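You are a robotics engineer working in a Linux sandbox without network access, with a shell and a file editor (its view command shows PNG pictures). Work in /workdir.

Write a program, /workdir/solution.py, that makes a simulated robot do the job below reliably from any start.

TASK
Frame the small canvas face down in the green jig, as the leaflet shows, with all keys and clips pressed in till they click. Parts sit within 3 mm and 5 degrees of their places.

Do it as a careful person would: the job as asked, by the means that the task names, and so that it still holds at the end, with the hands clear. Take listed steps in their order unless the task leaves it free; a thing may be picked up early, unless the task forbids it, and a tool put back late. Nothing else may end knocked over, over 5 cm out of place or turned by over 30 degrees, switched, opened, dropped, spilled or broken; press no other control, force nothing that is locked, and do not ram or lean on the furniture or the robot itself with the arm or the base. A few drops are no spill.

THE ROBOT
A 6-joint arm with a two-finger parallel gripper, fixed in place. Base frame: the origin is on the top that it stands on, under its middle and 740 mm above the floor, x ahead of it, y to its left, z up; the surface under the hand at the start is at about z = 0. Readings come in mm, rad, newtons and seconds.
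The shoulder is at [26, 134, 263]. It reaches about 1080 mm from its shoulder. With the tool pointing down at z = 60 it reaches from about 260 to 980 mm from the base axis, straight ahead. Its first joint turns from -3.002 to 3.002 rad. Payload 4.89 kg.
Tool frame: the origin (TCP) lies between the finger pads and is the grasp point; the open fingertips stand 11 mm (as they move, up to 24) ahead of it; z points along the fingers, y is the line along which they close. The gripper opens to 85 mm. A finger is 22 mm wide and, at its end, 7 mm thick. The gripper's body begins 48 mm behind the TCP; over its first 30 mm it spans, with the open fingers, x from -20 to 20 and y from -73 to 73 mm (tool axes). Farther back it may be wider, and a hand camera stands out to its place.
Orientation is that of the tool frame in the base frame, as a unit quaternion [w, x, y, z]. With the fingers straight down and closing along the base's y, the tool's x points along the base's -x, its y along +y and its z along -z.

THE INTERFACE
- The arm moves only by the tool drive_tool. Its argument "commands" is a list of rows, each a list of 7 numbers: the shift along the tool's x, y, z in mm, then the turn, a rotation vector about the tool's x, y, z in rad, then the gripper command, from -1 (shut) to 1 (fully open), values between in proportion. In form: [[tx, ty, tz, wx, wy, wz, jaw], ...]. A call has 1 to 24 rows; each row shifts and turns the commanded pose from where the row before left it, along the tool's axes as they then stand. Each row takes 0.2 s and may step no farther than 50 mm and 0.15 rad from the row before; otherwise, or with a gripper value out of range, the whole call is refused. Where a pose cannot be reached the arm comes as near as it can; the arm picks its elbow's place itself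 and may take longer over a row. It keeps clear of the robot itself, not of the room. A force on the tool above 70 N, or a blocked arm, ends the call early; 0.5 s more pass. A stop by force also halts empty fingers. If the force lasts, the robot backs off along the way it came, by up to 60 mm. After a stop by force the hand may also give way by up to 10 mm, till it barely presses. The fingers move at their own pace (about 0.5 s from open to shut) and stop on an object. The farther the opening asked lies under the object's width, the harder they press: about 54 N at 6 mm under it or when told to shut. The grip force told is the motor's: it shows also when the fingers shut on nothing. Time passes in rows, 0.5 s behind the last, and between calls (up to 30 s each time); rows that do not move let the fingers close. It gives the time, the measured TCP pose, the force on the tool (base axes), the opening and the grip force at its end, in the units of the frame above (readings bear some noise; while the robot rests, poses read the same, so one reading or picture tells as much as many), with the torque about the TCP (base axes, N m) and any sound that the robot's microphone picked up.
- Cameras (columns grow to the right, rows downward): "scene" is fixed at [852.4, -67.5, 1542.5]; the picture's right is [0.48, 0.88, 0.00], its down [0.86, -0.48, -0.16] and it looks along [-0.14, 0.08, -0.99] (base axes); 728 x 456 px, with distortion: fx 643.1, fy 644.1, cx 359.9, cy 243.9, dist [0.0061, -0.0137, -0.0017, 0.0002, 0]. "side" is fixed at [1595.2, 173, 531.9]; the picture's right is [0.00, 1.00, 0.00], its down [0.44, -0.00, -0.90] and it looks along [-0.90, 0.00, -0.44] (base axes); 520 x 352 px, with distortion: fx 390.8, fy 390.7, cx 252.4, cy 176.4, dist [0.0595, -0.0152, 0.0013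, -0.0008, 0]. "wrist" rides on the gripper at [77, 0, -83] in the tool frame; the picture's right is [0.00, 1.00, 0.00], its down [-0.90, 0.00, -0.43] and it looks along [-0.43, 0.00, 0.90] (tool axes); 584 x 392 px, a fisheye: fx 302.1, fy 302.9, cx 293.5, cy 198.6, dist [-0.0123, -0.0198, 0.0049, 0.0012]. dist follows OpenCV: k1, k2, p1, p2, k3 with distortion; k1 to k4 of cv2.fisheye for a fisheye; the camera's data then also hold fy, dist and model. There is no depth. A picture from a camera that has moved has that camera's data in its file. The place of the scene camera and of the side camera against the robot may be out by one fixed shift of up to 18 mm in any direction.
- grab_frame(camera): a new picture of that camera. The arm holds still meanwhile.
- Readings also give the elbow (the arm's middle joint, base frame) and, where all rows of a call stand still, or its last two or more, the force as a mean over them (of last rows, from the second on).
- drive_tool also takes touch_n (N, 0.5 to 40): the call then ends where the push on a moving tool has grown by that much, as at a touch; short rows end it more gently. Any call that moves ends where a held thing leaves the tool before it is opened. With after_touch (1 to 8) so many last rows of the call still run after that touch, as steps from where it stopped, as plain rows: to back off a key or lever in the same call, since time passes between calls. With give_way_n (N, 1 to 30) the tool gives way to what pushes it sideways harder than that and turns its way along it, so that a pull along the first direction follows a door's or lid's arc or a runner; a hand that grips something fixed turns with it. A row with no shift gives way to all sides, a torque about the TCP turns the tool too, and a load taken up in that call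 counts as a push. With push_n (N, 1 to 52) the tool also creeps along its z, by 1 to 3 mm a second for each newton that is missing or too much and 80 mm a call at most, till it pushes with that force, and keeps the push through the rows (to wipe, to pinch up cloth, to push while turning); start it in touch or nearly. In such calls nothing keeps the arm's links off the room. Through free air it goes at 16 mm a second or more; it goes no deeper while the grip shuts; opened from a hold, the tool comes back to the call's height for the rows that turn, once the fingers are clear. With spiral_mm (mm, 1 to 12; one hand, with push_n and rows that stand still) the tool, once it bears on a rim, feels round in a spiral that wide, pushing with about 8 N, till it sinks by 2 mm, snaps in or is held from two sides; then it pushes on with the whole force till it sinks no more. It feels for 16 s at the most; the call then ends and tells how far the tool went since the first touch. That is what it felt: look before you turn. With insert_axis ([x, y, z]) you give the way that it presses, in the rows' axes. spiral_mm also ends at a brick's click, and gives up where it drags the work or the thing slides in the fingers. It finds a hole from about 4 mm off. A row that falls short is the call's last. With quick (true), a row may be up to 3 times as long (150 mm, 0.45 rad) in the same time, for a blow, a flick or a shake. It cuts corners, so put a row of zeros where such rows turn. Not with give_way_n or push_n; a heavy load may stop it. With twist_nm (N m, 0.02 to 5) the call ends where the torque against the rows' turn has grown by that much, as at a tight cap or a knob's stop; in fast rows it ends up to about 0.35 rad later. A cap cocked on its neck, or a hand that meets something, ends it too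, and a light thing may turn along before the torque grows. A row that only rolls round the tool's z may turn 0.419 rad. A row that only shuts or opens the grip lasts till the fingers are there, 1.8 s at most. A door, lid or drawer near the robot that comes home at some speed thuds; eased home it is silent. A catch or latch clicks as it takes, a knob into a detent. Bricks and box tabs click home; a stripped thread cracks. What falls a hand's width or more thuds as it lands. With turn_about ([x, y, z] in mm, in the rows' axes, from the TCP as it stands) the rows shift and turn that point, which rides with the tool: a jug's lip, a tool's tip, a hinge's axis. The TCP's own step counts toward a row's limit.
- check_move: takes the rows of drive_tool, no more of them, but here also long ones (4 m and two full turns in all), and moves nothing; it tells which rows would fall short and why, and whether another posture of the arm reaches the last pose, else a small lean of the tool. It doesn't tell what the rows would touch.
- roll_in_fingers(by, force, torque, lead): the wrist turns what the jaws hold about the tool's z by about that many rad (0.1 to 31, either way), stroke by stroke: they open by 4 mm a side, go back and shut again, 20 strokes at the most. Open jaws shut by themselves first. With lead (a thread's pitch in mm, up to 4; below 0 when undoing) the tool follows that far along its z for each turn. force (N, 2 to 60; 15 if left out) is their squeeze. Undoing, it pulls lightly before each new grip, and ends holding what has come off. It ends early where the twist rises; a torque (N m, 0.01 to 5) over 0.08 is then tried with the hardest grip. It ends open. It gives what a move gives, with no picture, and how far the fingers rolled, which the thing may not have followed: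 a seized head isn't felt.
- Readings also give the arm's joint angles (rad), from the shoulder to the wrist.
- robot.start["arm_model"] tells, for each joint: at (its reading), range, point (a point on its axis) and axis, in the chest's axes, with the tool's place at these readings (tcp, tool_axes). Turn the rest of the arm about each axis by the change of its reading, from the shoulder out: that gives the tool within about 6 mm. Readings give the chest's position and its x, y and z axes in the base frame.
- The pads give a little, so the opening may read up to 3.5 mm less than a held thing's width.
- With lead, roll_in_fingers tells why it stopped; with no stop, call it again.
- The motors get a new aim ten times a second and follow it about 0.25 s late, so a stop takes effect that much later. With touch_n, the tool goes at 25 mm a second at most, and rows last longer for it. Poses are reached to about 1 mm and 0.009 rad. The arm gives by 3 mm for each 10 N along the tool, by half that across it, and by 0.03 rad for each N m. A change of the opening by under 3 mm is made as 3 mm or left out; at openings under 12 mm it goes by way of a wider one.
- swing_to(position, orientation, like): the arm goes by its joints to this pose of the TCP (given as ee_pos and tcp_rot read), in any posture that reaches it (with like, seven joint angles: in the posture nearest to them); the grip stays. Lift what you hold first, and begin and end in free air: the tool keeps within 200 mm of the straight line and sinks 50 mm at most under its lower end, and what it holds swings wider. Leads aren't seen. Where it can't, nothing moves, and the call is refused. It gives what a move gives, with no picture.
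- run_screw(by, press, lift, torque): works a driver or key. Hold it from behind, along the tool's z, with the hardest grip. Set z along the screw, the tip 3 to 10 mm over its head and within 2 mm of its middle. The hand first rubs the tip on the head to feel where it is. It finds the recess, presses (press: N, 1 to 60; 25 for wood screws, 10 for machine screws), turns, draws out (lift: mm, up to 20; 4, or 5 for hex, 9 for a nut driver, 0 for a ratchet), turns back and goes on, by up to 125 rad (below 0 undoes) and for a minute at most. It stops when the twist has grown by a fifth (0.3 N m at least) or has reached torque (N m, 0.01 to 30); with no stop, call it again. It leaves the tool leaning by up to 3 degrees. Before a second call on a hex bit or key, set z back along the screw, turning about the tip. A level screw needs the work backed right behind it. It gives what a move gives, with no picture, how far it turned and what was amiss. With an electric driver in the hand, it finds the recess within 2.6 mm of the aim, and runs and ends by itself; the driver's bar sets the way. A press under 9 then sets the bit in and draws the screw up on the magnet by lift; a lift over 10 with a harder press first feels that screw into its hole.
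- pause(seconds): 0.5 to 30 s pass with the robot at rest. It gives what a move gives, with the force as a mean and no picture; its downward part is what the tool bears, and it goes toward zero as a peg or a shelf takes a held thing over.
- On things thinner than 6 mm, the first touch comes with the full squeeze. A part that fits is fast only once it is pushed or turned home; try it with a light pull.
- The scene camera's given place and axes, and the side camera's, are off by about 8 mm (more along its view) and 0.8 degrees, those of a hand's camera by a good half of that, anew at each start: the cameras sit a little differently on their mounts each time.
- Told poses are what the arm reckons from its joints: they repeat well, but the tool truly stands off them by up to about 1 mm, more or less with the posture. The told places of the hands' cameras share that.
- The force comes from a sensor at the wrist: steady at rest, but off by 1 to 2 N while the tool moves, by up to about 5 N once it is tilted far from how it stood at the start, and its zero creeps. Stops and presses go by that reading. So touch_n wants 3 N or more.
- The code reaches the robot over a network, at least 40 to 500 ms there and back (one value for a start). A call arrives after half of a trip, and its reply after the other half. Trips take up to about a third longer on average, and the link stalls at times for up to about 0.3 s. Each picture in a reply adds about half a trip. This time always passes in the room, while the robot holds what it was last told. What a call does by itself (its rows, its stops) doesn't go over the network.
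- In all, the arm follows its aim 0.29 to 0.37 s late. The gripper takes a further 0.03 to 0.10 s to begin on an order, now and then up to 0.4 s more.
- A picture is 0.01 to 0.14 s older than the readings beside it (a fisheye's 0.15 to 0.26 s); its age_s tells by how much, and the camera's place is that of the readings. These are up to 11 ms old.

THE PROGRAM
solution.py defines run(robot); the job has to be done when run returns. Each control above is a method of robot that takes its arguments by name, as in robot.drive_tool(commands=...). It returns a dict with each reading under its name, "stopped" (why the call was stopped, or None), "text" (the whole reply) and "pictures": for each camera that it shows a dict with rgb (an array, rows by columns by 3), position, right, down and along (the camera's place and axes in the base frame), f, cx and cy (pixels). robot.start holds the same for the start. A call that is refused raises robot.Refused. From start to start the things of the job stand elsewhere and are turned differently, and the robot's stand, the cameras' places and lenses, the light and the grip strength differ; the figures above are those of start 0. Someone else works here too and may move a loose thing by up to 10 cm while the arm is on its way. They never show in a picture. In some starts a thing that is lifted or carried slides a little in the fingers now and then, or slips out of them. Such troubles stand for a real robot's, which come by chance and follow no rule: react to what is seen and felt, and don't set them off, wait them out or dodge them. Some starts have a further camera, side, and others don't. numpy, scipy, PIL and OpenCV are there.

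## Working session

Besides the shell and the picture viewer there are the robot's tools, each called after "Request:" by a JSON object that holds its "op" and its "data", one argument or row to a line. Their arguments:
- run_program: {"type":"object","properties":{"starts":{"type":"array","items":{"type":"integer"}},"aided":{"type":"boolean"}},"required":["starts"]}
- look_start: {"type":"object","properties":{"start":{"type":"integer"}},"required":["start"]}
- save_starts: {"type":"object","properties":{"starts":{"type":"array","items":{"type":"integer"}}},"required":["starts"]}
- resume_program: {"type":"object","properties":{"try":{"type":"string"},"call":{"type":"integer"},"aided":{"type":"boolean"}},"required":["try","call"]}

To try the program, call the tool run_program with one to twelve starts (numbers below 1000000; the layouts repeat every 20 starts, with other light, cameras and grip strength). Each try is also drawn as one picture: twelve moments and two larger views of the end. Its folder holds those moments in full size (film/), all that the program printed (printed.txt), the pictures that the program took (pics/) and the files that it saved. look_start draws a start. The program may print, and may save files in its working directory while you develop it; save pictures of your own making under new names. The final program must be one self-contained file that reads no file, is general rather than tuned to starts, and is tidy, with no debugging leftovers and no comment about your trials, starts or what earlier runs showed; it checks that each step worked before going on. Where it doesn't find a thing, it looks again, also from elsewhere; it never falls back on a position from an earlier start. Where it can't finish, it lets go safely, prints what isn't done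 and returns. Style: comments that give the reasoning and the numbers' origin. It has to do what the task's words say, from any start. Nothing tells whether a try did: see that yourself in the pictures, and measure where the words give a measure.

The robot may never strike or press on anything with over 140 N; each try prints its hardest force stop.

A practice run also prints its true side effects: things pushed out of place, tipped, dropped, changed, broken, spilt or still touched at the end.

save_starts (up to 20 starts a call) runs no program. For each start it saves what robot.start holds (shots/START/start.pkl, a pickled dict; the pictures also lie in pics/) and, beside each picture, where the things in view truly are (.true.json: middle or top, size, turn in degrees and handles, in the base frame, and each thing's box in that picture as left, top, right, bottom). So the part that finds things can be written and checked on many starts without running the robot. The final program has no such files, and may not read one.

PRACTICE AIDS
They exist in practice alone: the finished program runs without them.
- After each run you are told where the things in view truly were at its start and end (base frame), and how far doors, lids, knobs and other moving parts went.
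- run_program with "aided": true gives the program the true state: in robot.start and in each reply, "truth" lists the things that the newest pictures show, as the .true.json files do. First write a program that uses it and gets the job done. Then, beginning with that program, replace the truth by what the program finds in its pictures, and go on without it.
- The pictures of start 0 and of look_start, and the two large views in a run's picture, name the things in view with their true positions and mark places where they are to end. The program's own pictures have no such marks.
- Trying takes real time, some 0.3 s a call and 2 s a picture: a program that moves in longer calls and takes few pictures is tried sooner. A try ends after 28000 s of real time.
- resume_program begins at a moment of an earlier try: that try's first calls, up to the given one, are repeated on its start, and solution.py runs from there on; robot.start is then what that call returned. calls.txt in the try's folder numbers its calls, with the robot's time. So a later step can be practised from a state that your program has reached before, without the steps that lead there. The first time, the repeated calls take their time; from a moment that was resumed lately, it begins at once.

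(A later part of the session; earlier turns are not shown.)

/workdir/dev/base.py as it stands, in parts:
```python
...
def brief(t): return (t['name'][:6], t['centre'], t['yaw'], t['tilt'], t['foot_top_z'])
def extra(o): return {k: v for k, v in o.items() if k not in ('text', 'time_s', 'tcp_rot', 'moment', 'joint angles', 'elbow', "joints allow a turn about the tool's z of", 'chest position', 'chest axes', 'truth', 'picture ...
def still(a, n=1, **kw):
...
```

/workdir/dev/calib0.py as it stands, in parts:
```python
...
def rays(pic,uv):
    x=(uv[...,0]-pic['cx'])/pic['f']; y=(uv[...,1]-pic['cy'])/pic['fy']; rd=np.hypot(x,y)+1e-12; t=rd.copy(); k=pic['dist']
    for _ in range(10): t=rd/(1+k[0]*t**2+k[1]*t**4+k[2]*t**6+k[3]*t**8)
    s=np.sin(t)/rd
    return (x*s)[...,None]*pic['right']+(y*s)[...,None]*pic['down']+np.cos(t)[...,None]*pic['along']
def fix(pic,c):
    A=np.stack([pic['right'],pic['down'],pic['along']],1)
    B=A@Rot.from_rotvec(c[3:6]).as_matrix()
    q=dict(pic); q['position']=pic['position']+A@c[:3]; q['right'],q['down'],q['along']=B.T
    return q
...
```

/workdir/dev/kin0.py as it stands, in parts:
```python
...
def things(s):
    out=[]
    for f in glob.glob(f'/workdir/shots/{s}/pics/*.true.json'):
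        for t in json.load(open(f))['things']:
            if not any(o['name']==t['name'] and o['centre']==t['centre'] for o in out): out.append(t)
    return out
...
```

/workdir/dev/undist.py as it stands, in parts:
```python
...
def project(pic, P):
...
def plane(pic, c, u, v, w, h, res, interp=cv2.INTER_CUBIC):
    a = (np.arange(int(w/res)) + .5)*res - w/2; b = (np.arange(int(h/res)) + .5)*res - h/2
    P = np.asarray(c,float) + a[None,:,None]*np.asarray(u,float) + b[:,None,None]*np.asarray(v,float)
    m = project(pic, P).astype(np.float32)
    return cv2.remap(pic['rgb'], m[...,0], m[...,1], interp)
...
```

View /workdir/start0/pics/000_scene.png

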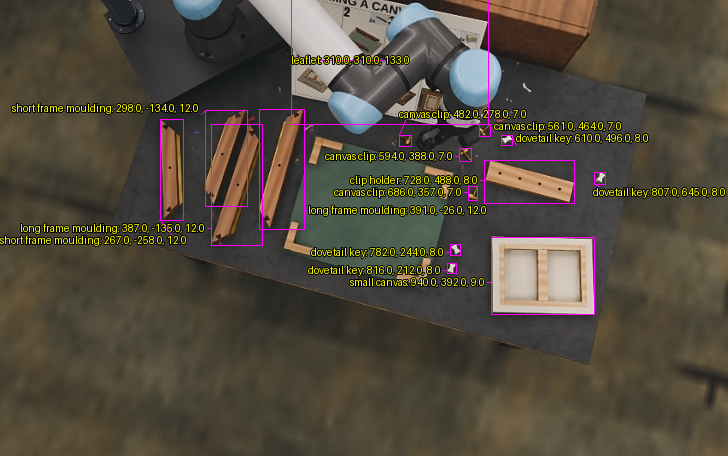

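View /workdir/start0/pics/000_side.png

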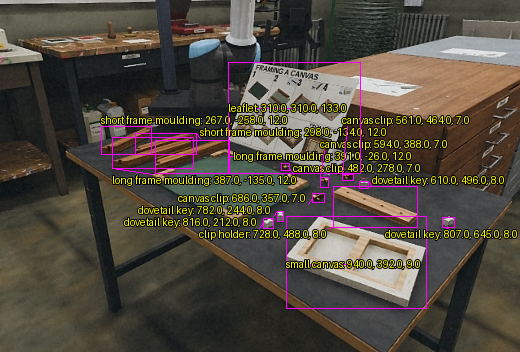

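View /workdir/start0/pics/000_wrist.png

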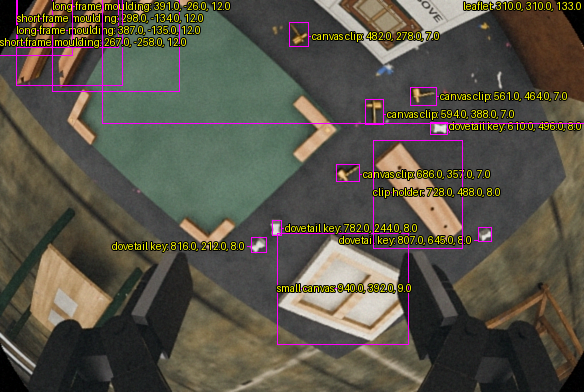

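```bash
cd /workdir; cat dev/ex6.py; echo ------; cat dev/ex7.py; cat dev/mont.py; python3 -c "
import sys; sys.path.insert(0,'dev')
from kin0 import *
for t in things(5): print(t)
"
```

```text
def run(robot):
    a = Arm(robot); a.jaw = 46 / 42.5 - 1
    t = truth(a, 'long', [473, -95]); ta, off = JA, 125
    inw = U(ta + math.pi / 2); al = U(ta); g = JC - (off - 17) * inw; g[2] = 45
    ya = rad(t['yaw']); c = np.array(t['centre'], float) - 3.5 * U(ya + math.pi / 2)
    k = best_k(ya, c, ta, g)
    a.grip(48); fly(a, c, ya + k, z=90)
    a.go([*c[:2], 55]); a.go([*c[:2], 10 + 23], touch_n=5, step=3); a.say('down')
    a.grip(0); a.go([*c[:2], 90]); fly(a, g, ta + k, z=90); R = down(ta + k); a.shot('held')
    a.go(g - 3 * inw + [0, 0, 28], R)
    a.go(g - 3 * inw + [0, 0, 13], R, touch_n=4, step=3); a.say('between')
    a.go(g + 0.8 * inw + [0, 0, 13], R, step=1); a.say('preload')
    a.go(g + 0.8 * inw + [0, 0, 0], R, step=2, touch_n=12); a.say('down')
    a.go(g, R, step=2); a.say('relax')
    a.grip(46); a.say('open'); a.go([*a.cp[:2], 90])
    for y in (-90, 0, 90, 160):
        R = down(rad(y), rad(-20)); a.go(cam_at(JC, R, 290), R); still(a); o = a.shot('frame')
    print([brief(t) for t in o['truth'] if 'mould' in t['name']])
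    a.go([600, 110, 120], down(0))
    for su, sv in ((1, 1), (1, -1), (-1, -1), (-1, 1)):
        c = JC + U(JA) * su * 138 + U(JA + math.pi / 2) * sv * 108 + [0, 0, 36]
        R = down(0, rad(-15)); a.go(cam_at(c, R, 150), R); still(a); a.shot('corner')
    a.go([600, 110, 120], down(0))
------
def run(robot):
    a = Arm(robot); a.jaw = 46 / 42.5 - 1
    S = [([770.8, 131.3], 90, 0.0), ([618.4, 284.8], 180, 1.2), ([575.4, -64.0], 180, 0.0)]
    for near, (s, sa, off) in zip(([715, 293], [694, 334], [494, 330]), S):
        t = truth(a, 'key', near); c = np.array(t['centre'], float); ya = rad(t['yaw'] + 135); ta = rad(sa + 90)
        s = np.array([*s, 36.]) + off * U(ta + .6)
        k = best_k(ya, c, ta, s)
        a.grip(32); fly(a, c, ya + k, z=70); still(a); a.shot('key')
        exact(a, [*c[:2], 9 + 24], a.cR); a.grip(0); a.say('gripped')
        a.go([*c[:2], 85]); fly(a, s, ta + k, z=85)
        exact(a, [*s[:2], 36 + 33 + 4], a.cR); still(a); o = a.shot('held'); print([brief(x) for x in o['truth'] if 'key' in x['name'] and x['centre'][2] > 20])
        a.go([*a.cp[:2], 36 + 24 + 1], touch_n=4, step=1.5); a.say('in')
        if a.p[2] > 66:
            still(a, push_n=10, spiral_mm=2.5); a.say('spiral')
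        a.grip(30); a.go([*a.cp[:2], 80]); o = a.shot('loose'); print([brief(x) for x in o['truth'] if 'key' in x['name'] and x['centre'][2] > 20])
        a.grip(0)
        a.go([*s[:2], 50], touch_n=4, step=2); a.say('touch')
        for f in (10, 20, 35, 50):
            still(a, 3, push_n=f)
        a.go([*a.cp[:2], 85]); a.grip(32); o = a.shot('done'); print([brief(x) for x in o['truth'] if 'key' in x['name'] and x['centre'][2] > 20])
import pickle,numpy as np,cv2,sys,os,json
S=[s for s in range(20) if os.path.exists(f'shots/{s}/start.pkl')]
ims=[]
for s in S:
    d=pickle.load(open(f'shots/{s}/start.pkl','rb'))
    im=d['pictures']['scene']['rgb'][:,:,::-1].copy()
    print(s,im.shape,d['pictures']['wrist']['rgb'].shape,d['ee_pos'],d['tcp_rot'],list(d['pictures']),d['pictures']['scene']['position'],d['pictures']['scene']['f'],d['pictures']['wrist']['f'])
    im=cv2.resize(im,(728,456))
    cv2.putText(im,str(s),(5,25),0,1,(0,255,255),2)
    ims.append(im)
while len(ims)%6: ims.append(np.zeros_like(ims[0]))
for k in range(0,len(ims),6):
    m=np.vstack([np.hstack(ims[k+i:k+i+2]) for i in (0,2,4)])
    cv2.imwrite(f'view/scenes{k//6}.jpg',m)
{'name': 'long frame moulding', 'centre': [418.0, -32.0, 12.0], 'size': [310.0, 41.0, 24.0], 'yaw': -43.0, 'tilt': 0, 'foot_top_z': [0.0, 24.0], 'box': [34, 258, 68, 301]}
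{'name': 'short frame moulding', 'centre': [366.0, -205.0, 12.0], 'size': [250.0, 41.0, 24.0], 'yaw': 141.0, 'tilt': 0, 'foot_top_z': [0.0, 24.0], 'box': [-4, 206, 19, 275]}
{'name': 'long frame moulding', 'centre': [402.0, -110.0, 12.0], 'size': [310.0, 41.0, 24.0], 'yaw': -44.0, 'tilt': 0, 'foot_top_z': [0.0, 24.0], 'box': [13, 236, 46, 290]}
{'name': 'short frame moulding', 'centre': [215.0, -228.0, 12.0], 'size': [250.0, 41.0, 24.0], 'yaw': -40.0, 'tilt': 0, 'foot_top_z': [0.0, 24.0], 'box': [-29, 140, -8, 206]}
{'name': 'small canvas', 'centre': [917.0, 346.0, 9.0], 'size': [240.0, 180.0, 18.0], 'yaw': 39.0, 'tilt': 0, 'foot_top_z': [0.0, 18.0], 'box': [205, 390, 294, 418]}
{'name': 'dovetail key', 'centre': [494.0, 330.0, 8.0], 'size': [24.0, 24.0, 16.0], 'yaw': -20.0, 'tilt': 0, 'foot_top_z': [0.0, 16.0]}
{'name': 'canvas clip', 'centre': [762.0, 434.0, 7.0], 'size': [14.0, 34.0, 22.0], 'yaw': -97.0, 'tilt': 90, 'foot_top_z': [0.0, 14.0]}
{'name': 'dovetail key', 'centre': [715.0, 293.0, 8.0], 'size': [24.0, 24.0, 16.0], 'yaw': 30.0, 'tilt': 0, 'foot_top_z': [0.0, 16.0]}
{'name': 'canvas clip', 'centre': [597.0, 450.0, 7.0], 'size': [14.0, 34.0, 22.0], 'yaw': 140.0, 'tilt': 90, 'foot_top_z': [0.0, 14.0]}
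{'name': 'dovetail key', 'centre': [546.0, 588.0, 8.0], 'size': [24.0, 24.0, 16.0], 'yaw': -75.0, 'tilt': 0, 'foot_top_z': [0.0, 16.0], 'box': [376, 325, 392, 340]}
{'name': 'canvas clip', 'centre': [566.0, 529.0, 7.0], 'size': [14.0, 34.0, 22.0], 'yaw': -126.0, 'tilt': 90, 'foot_top_z': [0.0, 14.0]}
{'name': 'dovetail key', 'centre': [694.0, 334.0, 8.0], 'size': [24.0, 24.0, 16.0], 'yaw': 135.0, 'tilt': 0, 'foot_top_z': [0.0, 16.0]}
{'name': 'canvas clip', 'centre': [788.0, 644.0, 7.0], 'size': [14.0, 34.0, 22.0], 'yaw': -57.0, 'tilt': 90, 'foot_top_z': [0.0, 14.0], 'box': [378, 384, 389, 395]}
{'name': 'leaflet', 'centre': [337.0, 370.0, 133.0], 'size': [420.0, 193.0, 265.0], 'yaw': 45.0, 'tilt': 0, 'foot_top_z': [0.0, 265.0], 'box': [-11, 89, 409, 432]}
{'name': 'proof sheet', 'centre': [35.0, 672.0, 160.0], 'corners': [[5.0, 493.0, 160.0], [215.0, 703.0, 160.0], [66.0, 851.0, 160.0], [-144.0, 641.0, 160.0]], 'top_z': 161.0, 'own_corners': [[215.0, 703.0, 160.0], [66.0, 851.0, 160.0], [-144.0, 641.0, 160.0], [5.0, 493.0, 160.0]], 'lies_open': 1.0, 'box': [380, -125, 624, 212]}
```

```bash
cd /workdir; ls -la view | head -50; python3 - <<'E'
import pickle
for r in ('003_start0','004_start0','006_start0','010_start5'):
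    L=pickle.load(open(f'runs/{r}/log.pkl','rb'))
    print(r,[(i,l[0]) for i,l in enumerate(L)])
E
```

```text
total 9784
drwxr-xr-x 2 agent agent    4096 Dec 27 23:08 .
drwxr-xr-x 8 agent agent    4096 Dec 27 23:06 ..
-rw-r--r-- 1 agent agent 1018073 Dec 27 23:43 a.png
-rw-r--r-- 1 agent agent 1189882 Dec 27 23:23 b.png
-rw-r--r-- 1 agent agent 1617329 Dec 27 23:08 leaf0.png
-rw-r--r-- 1 agent agent 2108632 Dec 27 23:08 leaf1.png
-rw-r--r-- 1 agent agent 2167661 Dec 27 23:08 leaf2.png
-rw-r--r-- 1 agent agent  602365 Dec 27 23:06 scenes0.jpg
-rw-r--r-- 1 agent agent  601097 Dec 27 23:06 scenes1.jpg
-rw-r--r-- 1 agent agent  560329 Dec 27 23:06 scenes2.jpg
-rw-r--r-- 1 agent agent  128977 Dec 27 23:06 scenes3.jpg
003_start0 [(0, 'leaf'), (1, 'leaf'), (2, 'leaf'), (3, 'leaf'), (4, 'leaf'), (5, 'leaf'), (6, 'leaf'), (7, 'leaf'), (8, 'leaf'), (9, 'jig'), (10, 'mould'), (11, 'mould'), (12, 'mould'), (13, 'key'), (14, 'clip'), (15, 'clip'), (16, 'clip'), (17, 'holder'), (18, 'canvas')]
004_start0 [(0, 'jig'), (1, 'jig'), (2, 'jig'), (3, 'jig'), (4, 'jig'), (5, 'jig'), (6, 'jig'), (7, 'corner'), (8, 'corner'), (9, 'corner'), (10, 'corner'), (11, 'corner'), (12, 'corner'), (13, 'fingers'), (14, 'fingers'), (15, 'fingers'), (16, 'fingers'), (17, 'fingers'), (18, 'fingers'), (19, 'fingers'), (20, 'fingers'), (21, 'side'), (22, 'holder'), (23, 'holder'), (24, 'holder'), (25, 'mould'), (26, 'mould'), (27, 'mould'), (28, 'mould'), (29, 'mould'), (30, 'side'), (31, 'side'), (32, 'side'), (33, 'side'), (34, 'scene')]
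006_start0 [(0, 'held'), (1, 'over'), (2, 'after'), (3, 'held'), (4, 'over'), (5, 'after'), (6, 'held'), (7, 'over'), (8, 'after'), (9, 'held'), (10, 'over'), (11, 'after'), (12, 'frame')]
010_start5 [(0, 'key'), (1, 'held'), (2, 'loose'), (3, 'done'), (4, 'key'), (5, 'held'), (6, 'loose'), (7, 'done'), (8, 'key'), (9, 'held'), (10, 'loose'), (11, 'done')]
```

```bash
cd /workdir; python3 - <<'E'
import pickle,cv2,numpy as np
L=pickle.load(open('runs/003_start0/log.pkl','rb'))
ims=[cv2.resize(L[i][3]['rgb'][:,:,::-1],None,fx=1.3,fy=1.3,interpolation=cv2.INTER_CUBIC) for i in (14,15,16,18)]
cv2.imwrite('view/a.png',np.vstack([np.hstack(ims[:2]),np.hstack(ims[2:])]))
E
```

```text
(no output)
```

View /workdir/view/a.png

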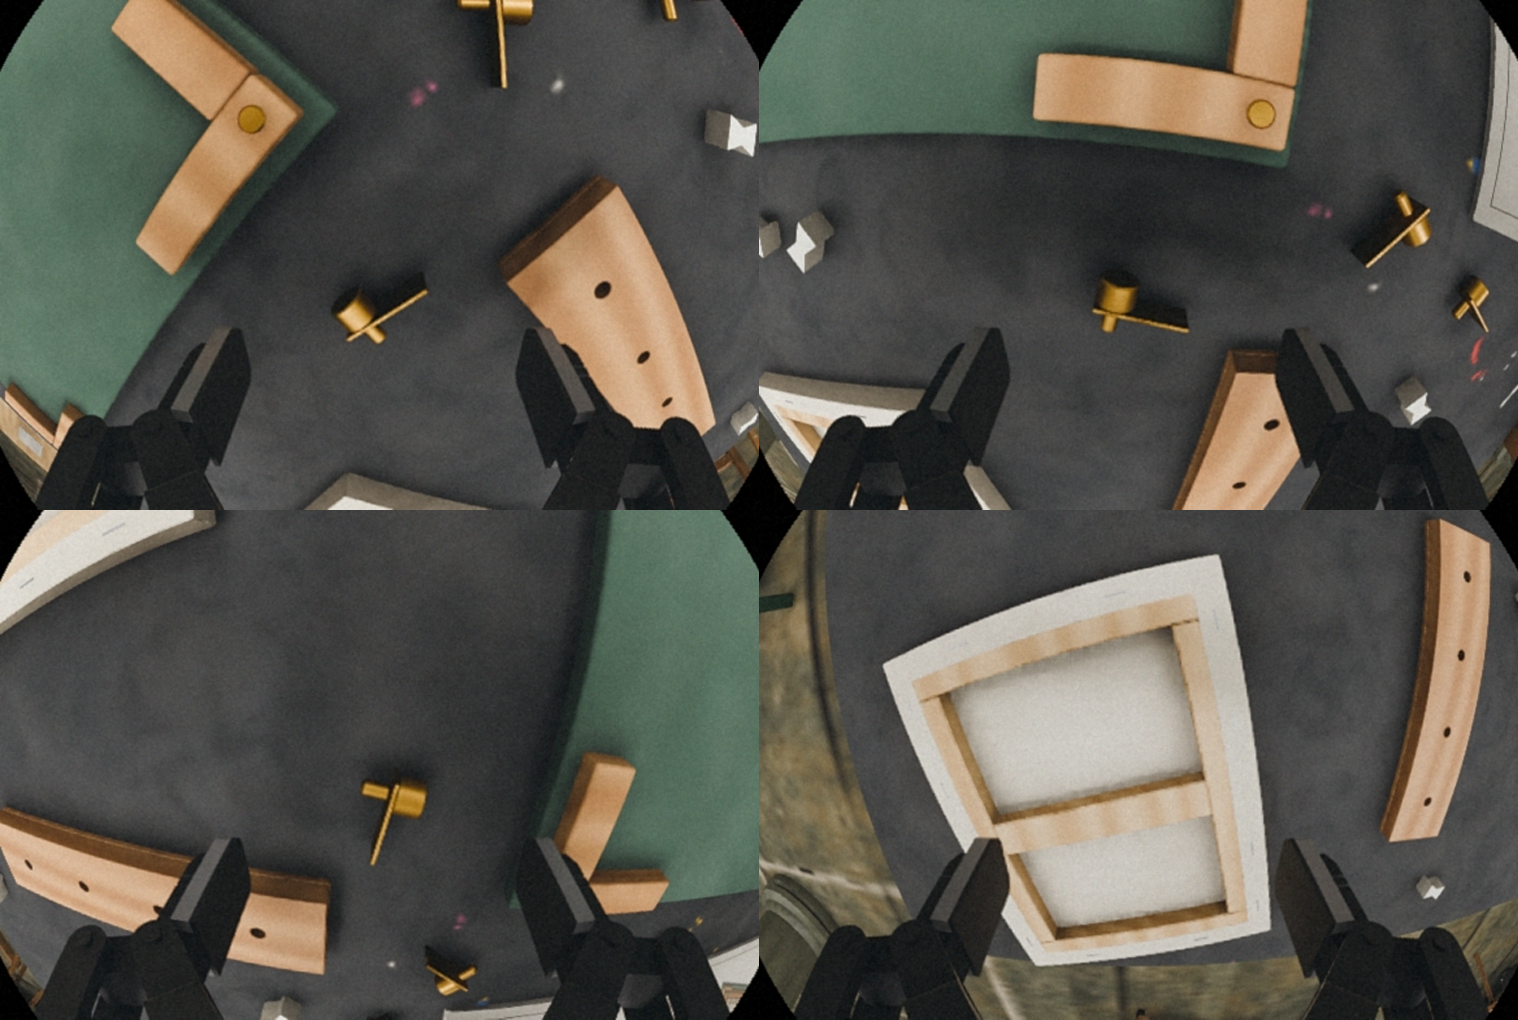

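View /workdir/view/leaf0.png

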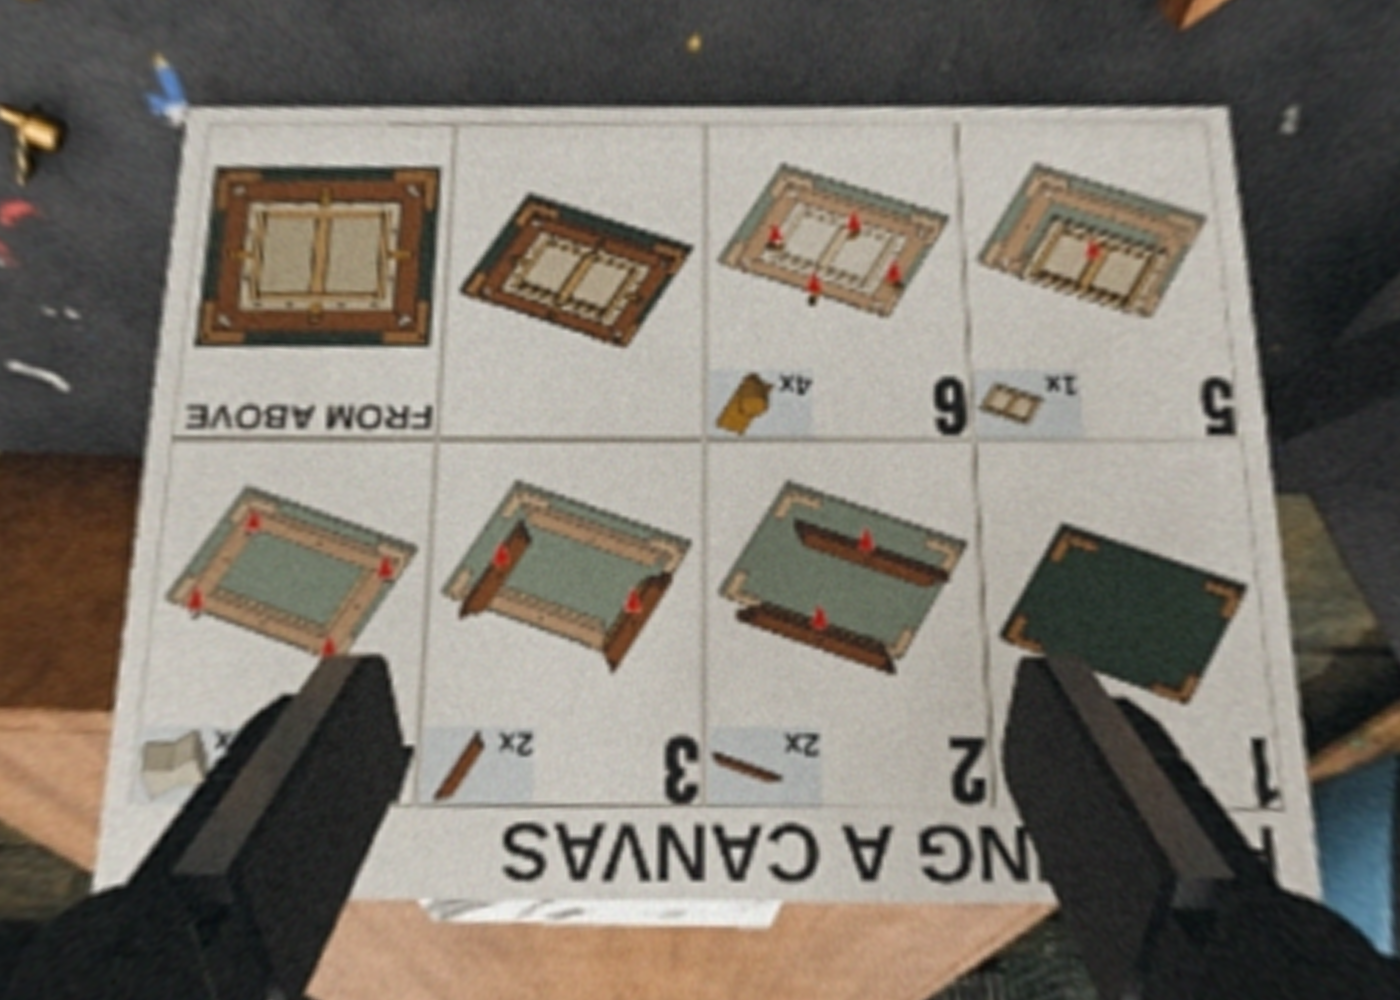

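```bash
cd /workdir; cat > dev/clipfit0.py <<'E'
import sys; sys.path.insert(0,'dev')
from calib0 import *
from scipy.optimize import least_squares
# clip axes: x along tab, z along pin toward knob, origin on the axis in the plate's middle
def cast(o,D,g):
    back,front,hw,ht,rk,hk,rp,hp=g
    best=np.full(D.shape[:-1],np.inf); N=np.zeros(D.shape)
    with np.errstate(all='ignore'):
        t1=(np.array([-back,-hw,-ht])-o)/D; t2=(np.array([front,hw,ht])-o)/D
        lo=np.minimum(t1,t2); tn=lo.max(-1); hit=tn<np.maximum(t1,t2).min(-1)
        best[hit]=tn[hit]; N[hit]=(-np.sign(D)*(lo==tn[...,None]))[hit]
        for r,z0,z1 in((rk,ht,ht+hk),(rp,-ht-hp,-ht)):
            A=D[...,0]**2+D[...,1]**2; B=D[...,0]*o[0]+D[...,1]*o[1]; s=np.sqrt(B*B-A*(o[0]**2+o[1]**2-r*r))
            ta,tb=(z0-o[2])/D[...,2],(z1-o[2])/D[...,2]; side=(-B-s)/A; cap=np.minimum(ta,tb)
            tn=np.maximum(side,cap); hit=(tn<np.minimum((-B+s)/A,np.maximum(ta,tb)))&(tn<best)
            n=np.where((side>cap)[...,None],(o+D*tn[...,None])*[1/r,1/r,0],-np.sign(D)*[0,0,1])
            best[hit]=tn[hit]; N[hit]=n[hit]
    return np.isfinite(best),N
def lying(yaw,side):
    t=np.array([np.cos(yaw),np.sin(yaw),0]); b=np.array([0,0,side*1.]); return np.stack([t,b,np.cross(t,b)],1)
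def crop(pic,P,rad=30,ss=3):
    uv=project(pic,P); h=int(rad*pic['f']/np.linalg.norm(P-pic['position'])*1.1); u0,v0=int(uv[0])-h,int(uv[1])-h
    im=pic['rgb'][v0:v0+2*h,u0:u0+2*h].astype(np.float32)
    a=(np.arange(2*h*ss)+.5)/ss-.5
    return im,rays(pic,np.stack(np.meshgrid(u0+a,v0+a),-1)),pic['position']
def feats(V,p,R,g):
    im,D,o=V; hit,N=cast((o-p)@R,D@R,g); N=N@R.T; rz=(D-2*np.sum(D*N,-1)[...,None]*N)[...,2]
    F=np.stack([hit*np.interp(rz,[-1,-.5,0,.5,.8,1],np.eye(6)[k]) for k in range(6)],-1).astype(np.float32)
    return np.stack([cv2.GaussianBlur(cv2.resize(F[...,k],im.shape[1::-1],interpolation=cv2.INTER_AREA),(0,0),.9) for k in range(6)],-1)
if __name__=='__main__':
    L3=pickle.load(open('runs/003_start0/log.pkl','rb')); c=np.load('dev/c1.npy')
    P0=np.array([686,357,7.]); Vs=[crop(fix(L3[i][3],c),P0) for i in (14,15,16)]
    g0=np.array([7,27,7,.75,6.5,11,2.7,9])
    def res(x,g,show=False):
        R=lying(x[2],side)@Rot.from_rotvec([x[4],0,0] if len(x)>3 else [0,0,0]).as_matrix(); p=np.array([x[0],x[1],x[3] if len(x)>3 else 7])
        F=np.concatenate([feats(V,p,R,g).reshape(-1,6) for V in Vs]); F=np.c_[F,np.ones(len(F))]
        Y=np.concatenate([V[0].reshape(-1,3) for V in Vs]); Y=np.c_[Y[:,0]-Y[:,2],Y[:,2]*.7]
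        k=np.linalg.lstsq(F,Y,rcond=None)[0]
        if show: print(k.T); return F@k,Y
        return (F@k-Y).ravel()
    best=[]
    for side in(1,-1):
        for y in np.radians(np.arange(0,360,15)):
            R=lying(y,side); p=P0-R@[10,0,1]; best.append((np.sum(res([p[0],p[1],y],g0)**2),side,[p[0],p[1],y]))
    best.sort(); print([(int(b[0]/1e3),b[1],np.degrees(b[2][2]).round()) for b in best[:5]]); side=best[0][1]; x=np.array(best[0][2])
    def gn(f,x,h,n=8):
        for _ in range(n):
            r=f(x); J=np.stack([(f(x+d)-f(x-d))/2 for d in np.diag(h)],1); x=x-np.linalg.lstsq(J,r,rcond=None)[0].clip(-5,5)*h
        return x
    x=gn(lambda x:res(x,g0),x,np.array([.3,.3,.02])); print(x,np.degrees(x[2]))
    x=gn(lambda x:res(x[:5],x[5:]),np.r_[x,7,0,g0],np.r_[.3,.3,.02,.3,.03,np.full(8,.15)]); print(x,np.degrees(x[2]))
    M,Y=res(x[:5],x[5:],True); i=0; ims=[]
    for V in Vs:
        n=V[0].shape[0]; ims.append(np.vstack([cv2.resize(a,(400,400),interpolation=cv2.INTER_CUBIC) for a in(V[0][...,::-1]*1.5,np.dstack([M[i:i+n*n,0].reshape(n,n)*1.5+30]*3).astype(np.float32))])); i+=n*n
    cv2.imwrite('view/a.png',np.hstack(ims).clip(0,255))
E
time python3 dev/clipfit0.py
```

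```text
[(16147, -1, np.float64(120.0)), (16270, -1, np.float64(135.0)), (22539, 1, np.float64(120.0)), (23112, 1, np.float64(105.0)), (24801, 1, np.float64(90.0))]
[692.027 349.364   2.244] 128.59620800729567
[691.682 349.204   2.224   5.661   0.018   7.072  26.907   7.687   0.866   7.537   9.983   3.426   9.515] 127.4201661414061
[[ -5.418  17.556  40.053 135.008 111.484 133.647   0.815]
 [-29.343 -19.882 -29.325 -18.481  16.418 -10.716  40.023]][ WARN:0@109.751] global loadsave.cpp:1063 imwrite_ Unsupported depth image for selected encoder is fallbacked to CV_8U.

real	1m50.291s
user	2m2.911s
sys	0m16.769s
```

View /workdir/view/a.png

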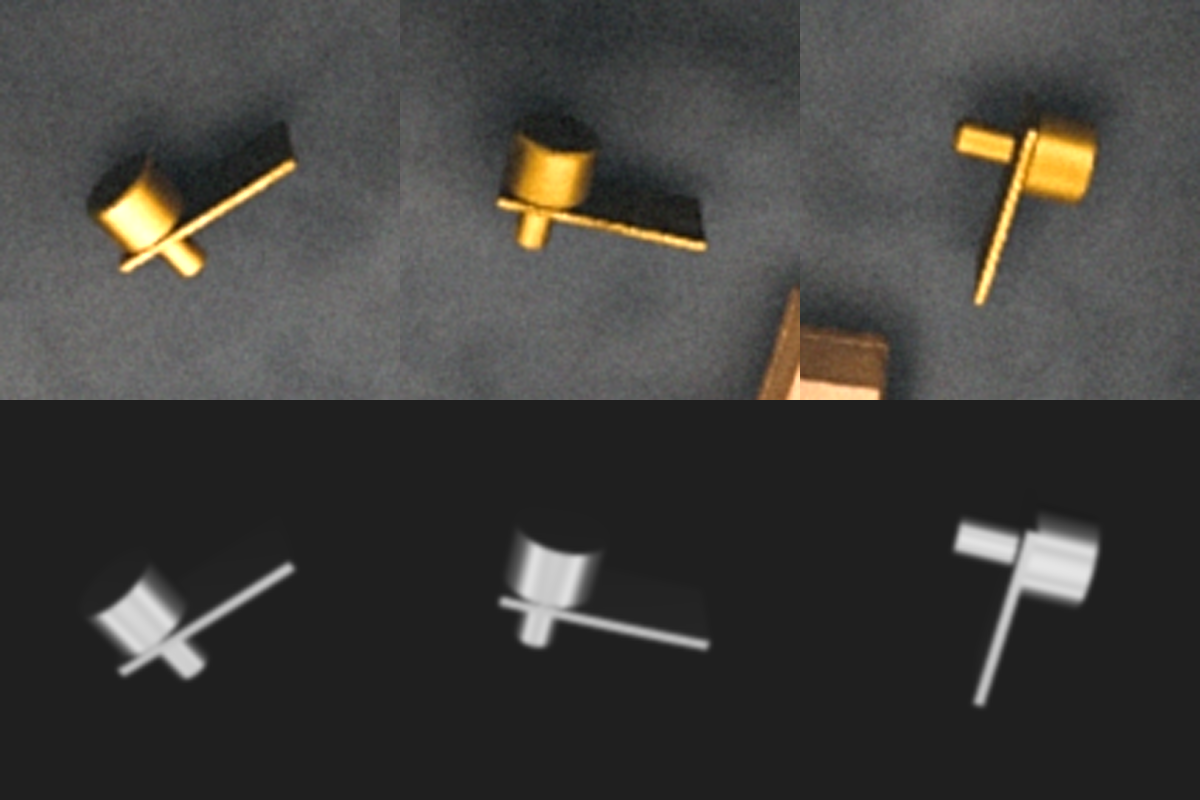

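```bash
cd /workdir; cat > dev/lay.py <<'E'
import sys; sys.path.insert(0,'dev')
from undist import *; from kin0 import *
import os
np.set_printoptions(precision=1,suppress=True,linewidth=170)
ims=[]; J={}
for s in range(20):
    if s==11: continue
    d=pickle.load(open(f'shots/{s}/start.pkl','rb')); pic=d['pictures']['scene']
    im=plane(pic,[500,250,12],[1,0,0],[0,1,0],1500,1500,2).astype(np.float32); im=cv2.GaussianBlur(im,(0,0),1.5)
    g=(im[...,1]>im[...,0]*1.15+3)&(im[...,1]>im[...,2]*1.05)
    g=cv2.morphologyEx(g.astype(np.uint8),cv2.MORPH_OPEN,np.ones((7,7))); n,lab,st,ce=cv2.connectedComponentsWithStats(g); k=1+st[1:,4].argmax()
    r=cv2.minAreaRect(np.argwhere(lab==k)[:,::-1].astype(np.float32)); c=np.array(r[0])*2+[-249,-499]; a=np.radians(r[2]+(90 if r[1][0]<r[1][1] else 0))
    T=things(s); lf=[t for t in T if t['name']=='leaflet']
    am=d['arm_model']
    print(s,c,np.array(r[1])*2,np.degrees(a).round(1),[(t['centre'][:2],t['yaw']) for t in lf],d['chest position'],d['ee_pos'])
    J[s]=(c,a)
    u=np.array([np.cos(a),np.sin(a),0]); v=np.array([-u[1],u[0],0]); o=np.r_[c,0]+v*150
    im=plane(pic,o,u,-v,1300,850,2.5)[:,:,::-1].copy()
    px=lambda P:(int((np.r_[P[:2],0]-o)@u/2.5+260),int(170-(np.r_[P[:2],0]-o)@v/2.5))
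    for t in T:
        if 'key' in t['name']: cv2.circle(im,px(t['centre']),6,(255,255,0),1)
        if t['name']=='canvas clip': cv2.circle(im,px(t['centre']),7,(0,255,255),1)
        if t['name']=='leaflet':
            b=np.radians(t['yaw']); e=np.array([np.cos(b),np.sin(b)]); f=np.array([-e[1],e[0]])
            cv2.polylines(im,[np.array([px(t['centre'][:2]+e*i*210+f*j*96.5) for i,j in((1,1),(1,-1),(-1,-1),(-1,1))])],True,(255,0,255),1)
            cv2.line(im,px(t['centre'][:2]+e*210+f*40),px(t['centre'][:2]-e*210+f*40),(0,0,255),1)
    cv2.circle(im,px([60,0]),87,(0,0,255),1); cv2.circle(im,px([60,0]),368,(0,255,0),1)
    cv2.putText(im,str(s),(5,330),0,1,(0,255,255),2); ims.append(im)
print(am)
pickle.dump(J,open('dev/jigs.pkl','wb'))
ims.append(ims[0]*0)
cv2.imwrite('view/a.jpg',np.vstack([np.hstack(ims[i:i+3]) for i in range(0,9,3)]))
cv2.imwrite('view/b.jpg',np.vstack([np.hstack((ims+ims[-1:])[i:i+3]) for i in range(9,21,3)]))
E
python3 dev/lay.py
```

```text
0 [580.5 107.2] [355. 294.] 45.7 [([310.0, 310.0], 48.0)] [0.2, -0.0, 263.1] [603.9, 276.7, 353.4]
1 [595.5 113.5] [360.6 299.8] 45.0 [([337.0, 370.0], 45.0)] [0.0, 0.2, 263.1] [477.1, 98.1, 296.6]
2 [528.  79.] [360.6 301.2] 45.0 [([279.0, 229.0], 54.0)] [-0.1, -0.1, 263.0] [606.3, 267.4, 353.5]
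3 [519.4 126.3] [372.  307.7] 45.9 [([297.0, 334.0], 48.0)] [0.2, 0.1, 262.9] [287.6, 453.5, 294.4]
4 [527.6 113.5] [184.7 242.9] 90.6 [([297.0, 297.0], 41.0)] [0.0, -0.1, 262.9] [315.1, 389.2, 313.5]
5 [595.2 108.9] [353.6 295. ] 45.5 [([337.0, 370.0], 45.0)] [0.1, -0.1, 263.1] [194.1, 421.4, 271.8]
6 [264.6 444.2] [237.8 252.5] 114.5 [] [0.2, -0.0, 262.9] [470.6, 358.8, 265.9]
7 [337. 424.] [322. 284.] 90.0 [] [0.0, 0.2, 263.0] [756.3, 49.3, 155.2]
8 [499.3 137.2] [144.8  89.4] 52.0 [([315.0, 259.0], 49.0)] [-0.1, 0.1, 263.0] [595.4, 307.9, 353.0]
9 [351. 425.] [32. 40.] 180.0 [([8.0, 430.0], 97.0)] [0.1, -0.1, 263.2] [326.3, 319.3, 250.3]Traceback (most recent call last):
  File "/workdir/dev/lay.py", line 11, in <module>
    g=cv2.morphologyEx(g.astype(np.uint8),cv2.MORPH_OPEN,np.ones((7,7))); n,lab,st,ce=cv2.connectedComponentsWithStats(g); k=1+st[1:,4].argmax()
                                                                                                                               ~~~~~~~~~~~~~~~^^
ValueError: attempt to get argmax of an empty sequence
```

View /workdir/view/a.jpg

```text
The path /workdir/view/a.jpg does not exist. Please provide a valid path.
```

View /workdir/view/b.jpg

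```text
The path /workdir/view/b.jpg does not exist. Please provide a valid path.
```

View /workdir/view/scenes1.jpg

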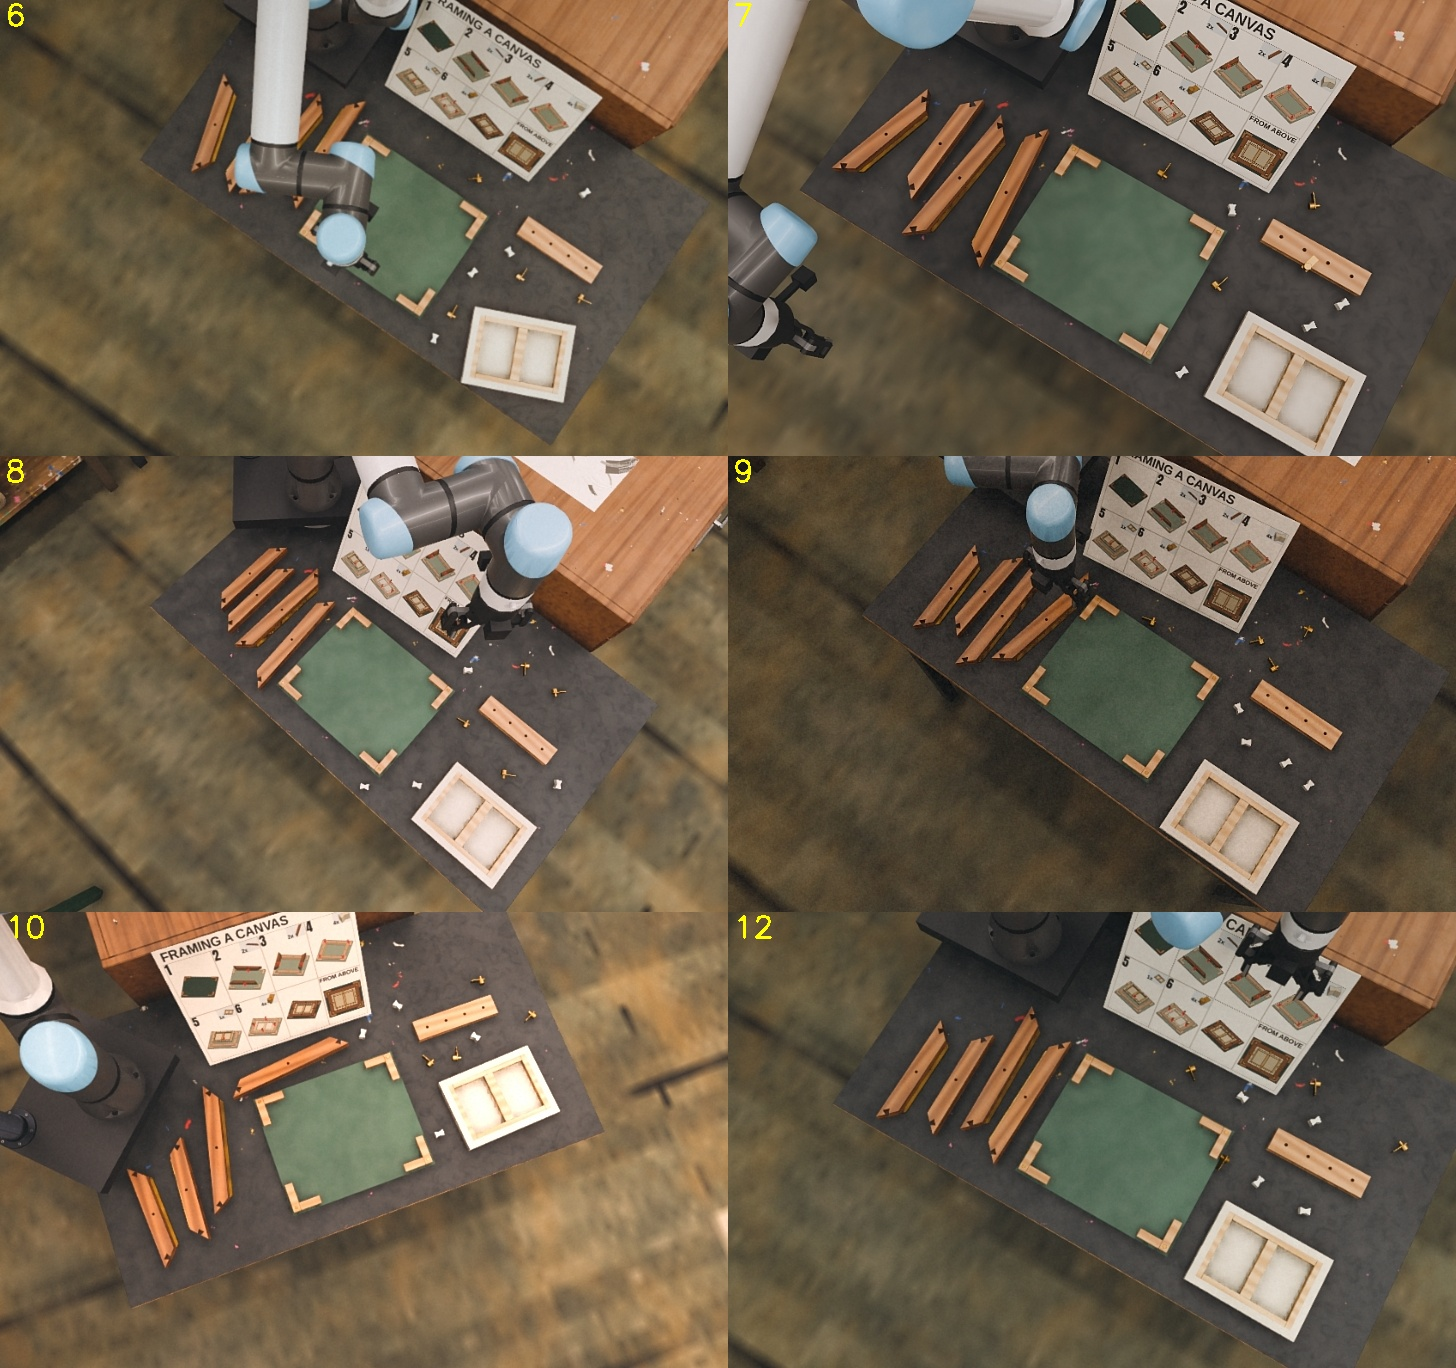

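```bash
cd /workdir; python3 - <<'E'
import pickle,numpy as np
np.set_printoptions(precision=2,suppress=True,linewidth=170)
for s in (0,9):
    d=pickle.load(open(f'shots/{s}/start.pkl','rb')); print(d['arm_model']); print(d.keys()); print({k:v for k,v in d['pictures']['wrist'].items() if k!='rgb'})
for s in range(20):
    if s==11: continue
    d=pickle.load(open(f'shots/{s}/start.pkl','rb')); w=d['pictures']['wrist']; c=d['pictures']['scene']
    print(s,w['rgb'].shape,w['f'],w['model'],c['rgb'].shape,c['f'],np.array(c['position']),d['chest position'],d['ee_pos'],d['gripper_width'])
E
```

```text
{'at': [0.24906, 0.26442, 0.0, 1.50622, 1.77151, 1.5708, 0.24888], 'range': [[-2.96706, 2.96706], [-1.65806, 1.95477], [0.0, 0.0], [0.03491, 2.86234], [-1.15192, 4.76475], [-2.96706, 2.96706], [-3.05433, 3.05433]], 'point': [[60.0, 0.0, 0.0], [26.0, 133.7, 0.0], [26.0, 133.7, 0.0], [165.9, 34.2, 410.3], [538.2, 128.9, 332.5], [506.9, 252.0, 332.5], [603.9, 276.7, 232.6]], 'axis': [[0.0, 0.0, 1.0], [-0.2466, 0.9691, 0.0], [0.0, 0.0, 0.0], [-0.2466, 0.9691, 0.0], [0.2466, -0.9691, 0.0], [-0.9691, -0.2466, -0.001], [0.001, 0.0003, -1.0]], 'slides': [False, False, False, False, False, False, False], 'tcp': [604.1, 276.7, 90.5], 'tool_axes': [[-1.0, -0.0002, -0.001], [-0.0002, 1.0, 0.0003], [0.001, 0.0003, -1.0]]}
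dict_keys(['stopped', 'text', 'time_s', 'ee_pos', 'tcp_rot', 'wrist_force', 'moment', 'gripper_width', 'gripper_force', 'joint angles', 'elbow', 'chest position', 'chest axes', 'pictures', 'arm_model'])
{'position': array([526.7, 276.9, 436.4]), 'right': array([-0.,  1., -0.]), 'down': array([0.9 , 0.  , 0.43]), 'along': array([ 0.43,  0.  , -0.9 ]), 'f': 302.1, 'cx': 293.5, 'cy': 198.6, 'fy': 302.9, 'dist': array([-0.01, -0.02,  0.  ,  0.  ]), 'model': 'fisheye', 'age_s': 0.192}
{'at': [0.54803, -0.11188, 0.0, 2.19789, 2.08654, 1.57097, 0.54873], 'range': [[-2.96706, 2.96706], [-1.65806, 1.95477], [0.0, 0.0], [0.03491, 2.86234], [-1.15192, 4.76475], [-2.96706, 2.96706], [-3.05433, 3.05433]], 'point': [[60.0, 0.0, 0.0], [-11.9, 117.8, 0.0], [-11.9, 117.8, 0.0], [15.9, -18.7, 422.4], [307.0, 159.0, 229.2], [240.8, 267.4, 229.2], [326.3, 319.5, 129.3]], 'axis': [[0.0, 0.0, 1.0], [-0.521, 0.8535, 0.0], [0.0, 0.0, 0.0], [-0.521, 0.8535, 0.0], [0.521, -0.8535, 0.0], [-0.8535, -0.521, -0.0005], [0.0005, 0.0001, -1.0]], 'slides': [False, False, False, False, False, False, False], 'tcp': [326.3, 319.5, -12.8], 'tool_axes': [[-1.0, 0.0007, -0.0005], [0.0007, 1.0, 0.0001], [0.0005, 0.0001, -1.0]]}
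dict_keys(['stopped', 'text', 'time_s', 'ee_pos', 'tcp_rot', 'wrist_force', 'moment', 'gripper_width', 'gripper_force', 'joint angles', 'elbow', 'chest position', 'chest axes', 'pictures', 'arm_model'])
{'position': array([249.8, 319.2, 333.4]), 'right': array([-0.,  1., -0.]), 'down': array([0.9 , 0.  , 0.43]), 'along': array([ 0.43, -0.  , -0.9 ]), 'f': 302.1, 'cx': 293.5, 'cy': 198.6, 'fy': 302.9, 'dist': array([-0.01, -0.02,  0.  ,  0.  ]), 'model': 'fisheye', 'age_s': 0.23}
0 (392, 584, 3) 302.1 fisheye (456, 728, 3) 643.1 [ 852.4  -67.5 1542.5] [0.2, -0.0, 263.1] [603.9, 276.7, 353.4] 85.2
1 (392, 584, 3) 302.1 fisheye (456, 728, 3) 508.4 [ 902.3   81.7 1152.2] [0.0, 0.2, 263.1] [477.1, 98.1, 296.6] 85.2
2 (392, 584, 3) 302.1 fisheye (456, 728, 3) 562.3 [ 888.8 -123.2 1112.3] [-0.1, -0.1, 263.0] [606.3, 267.4, 353.5] 85.1
3 (392, 584, 3) 302.1 fisheye (456, 728, 3) 638.1 [1483.4  267.4 1188.1] [0.2, 0.1, 262.9] [287.6, 453.5, 294.4] 85.1
4 (392, 584, 3) 302.1 fisheye (456, 728, 3) 643.1 [ 999.  -197.1 1474.9] [0.0, -0.1, 262.9] [315.1, 389.2, 313.5] 85.1
5 (392, 584, 3) 302.1 fisheye (456, 728, 3) 575.5 [ 282.9  154.1 1203.6] [0.1, -0.1, 263.1] [194.1, 421.4, 271.8] 85.2
6 (392, 584, 3) 302.1 fisheye (456, 728, 3) 643.1 [ 507.4  436.9 1546.2] [0.2, -0.0, 262.9] [470.6, 358.8, 265.9] 85.3
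7 (392, 584, 3) 302.1 fisheye (456, 728, 3) 605.7 [ 578.8  513.5 1158.9] [0.0, 0.2, 263.0] [756.3, 49.3, 155.2] 85.2
8 (392, 584, 3) 302.1 fisheye (456, 728, 3) 432.7 [ 911.5   70.7 1106.4] [-0.1, 0.1, 263.0] [595.4, 307.9, 353.0] 85.2
9 (392, 584, 3) 302.1 fisheye (456, 728, 3) 643.1 [ 741.9  693.9 1426.4] [0.1, -0.1, 263.2] [326.3, 319.3, 250.3] 85.2
10 (392, 584, 3) 302.1 fisheye (456, 728, 3) 497.2 [ 687.3  -58.6 1206.8] [-0.2, 0.0, 263.0] [216.0, 577.6, 334.0] 85.1
12 (392, 584, 3) 302.1 fisheye (456, 728, 3) 565.0 [ 570.8  465.5 1184.8] [0.0, -0.1, 263.1] [44.6, 489.7, 318.1] 85.1
13 (392, 584, 3) 302.1 fisheye (456, 728, 3) 515.1 [ 867.9  -41.6 1149.8] [-0.1, -0.0, 263.0] [456.1, 117.4, 268.6] 85.1
14 (392, 584, 3) 302.1 fisheye (456, 728, 3) 592.5 [ 589.2  472.4 1153.7] [-0.1, -0.0, 262.9] [414.2, 289.3, 245.9] 85.1
15 (392, 584, 3) 302.1 fisheye (456, 728, 3) 643.1 [ 823.7 -177.1 1512.8] [-0.0, -0.1, 263.2] [610.2, 248.7, 352.7] 85.2
16 (392, 584, 3) 302.1 fisheye (456, 728, 3) 643.1 [ 745.3  482.1 1496.2] [0.0, -0.0, 263.0] [-30.0, 445.1, 293.9] 85.1
17 (392, 584, 3) 302.1 fisheye (456, 728, 3) 643.1 [1093.1  -26.9 1442.5] [-0.0, -0.0, 262.9] [534.8, -104.7, 329.1] 85.3
18 (392, 584, 3) 302.1 fisheye (456, 728, 3) 537.3 [ 700.1  -26.1 1192.1] [-0.2, -0.1, 262.9] [315.7, 418.8, 268.8] 85.3
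19 (392, 584, 3) 302.1 fisheye (456, 728, 3) 566.3 [ 730.4  -73.  1189.6] [-0.0, 0.0, 262.9] [301.9, 445.4, 316.7] 85.2
```

```bash
cd /workdir; python3 - <<'E'
s=open('dev/lay.py').read()
s=s.replace("g=(im[...,1]>im[...,0]*1.15+3)&(im[...,1]>im[...,2]*1.05)","l=np.log(im+8); q=l[...,1]-l[...,0]; q=cv2.GaussianBlur(q,(0,0),2); val=im.sum(-1)>20; top=cv2.erode(q*val-~val,np.ones((40,40))).max(); g=(q>top-.12)&val&(im[...,1]>im[...,2])")
s=s.replace("print(am)\n","").replace(",d['chest position'],d['ee_pos'])",")")
s=s.replace("    T=things(s)","    a=np.radians(90 if s in(6,7,9,12,14,16) else 45)\n    T=things(s)")
open('dev/lay.py','w').write(s)
E
python3 dev/lay.py
```

```text
0 [580. 107.] [363.5 304.1] 45.0 [([310.0, 310.0], 48.0)]
1 [595.5 113.5] [371.9 311.1] 45.0 [([337.0, 370.0], 45.0)]
2 [528.  79.] [369.1 309.7] 45.0 [([279.0, 229.0], 54.0)]
3 [519. 126.] [380.4 315.4] 45.0 [([297.0, 334.0], 48.0)]
4 [587.  133.9] [372.1 311.3] 45.0 [([297.0, 297.0], 41.0)]
5 [595. 108.] [363.5 304.1] 45.0 [([337.0, 370.0], 45.0)]
6 [331. 439.] [308. 304.] 90.0 []
7 [338.2 411.4] [300.8 360.7] 90.0 []
8 [589.5  98.5] [370.5 309.7] 45.0 [([315.0, 259.0], 49.0)]
9 [337. 490.] [370. 308.] 90.0 [([8.0, 430.0], 97.0)]
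10 [540.5 156.5] [371.9 311.1] 45.0 [([280.0, 373.0], 44.0)]
12 [308. 404.] [370. 310.] 90.0 [([-14.0, 410.0], 91.0)]
13 [607. 111.] [367.7 308.3] 45.0 [([373.0, 331.0], 46.0)]
14 [347. 502.] [362. 304.] 90.0 []
15 [574. 120.] [364.9 308.3] 45.0 [([298.0, 316.0], 45.0)]
16 [353. 432.] [366. 304.] 90.0 [([-14.0, 406.0], 90.0)]
17 [616. 108.] [364.9 305.5] 45.0 []
18 [554.6  91.8] [366.5 306.5] 45.0 [([309.0, 259.0], 47.0)]
19 [543.5 180.5] [364.9 306.9] 45.0 [([301.0, 406.0], 45.0)]
```

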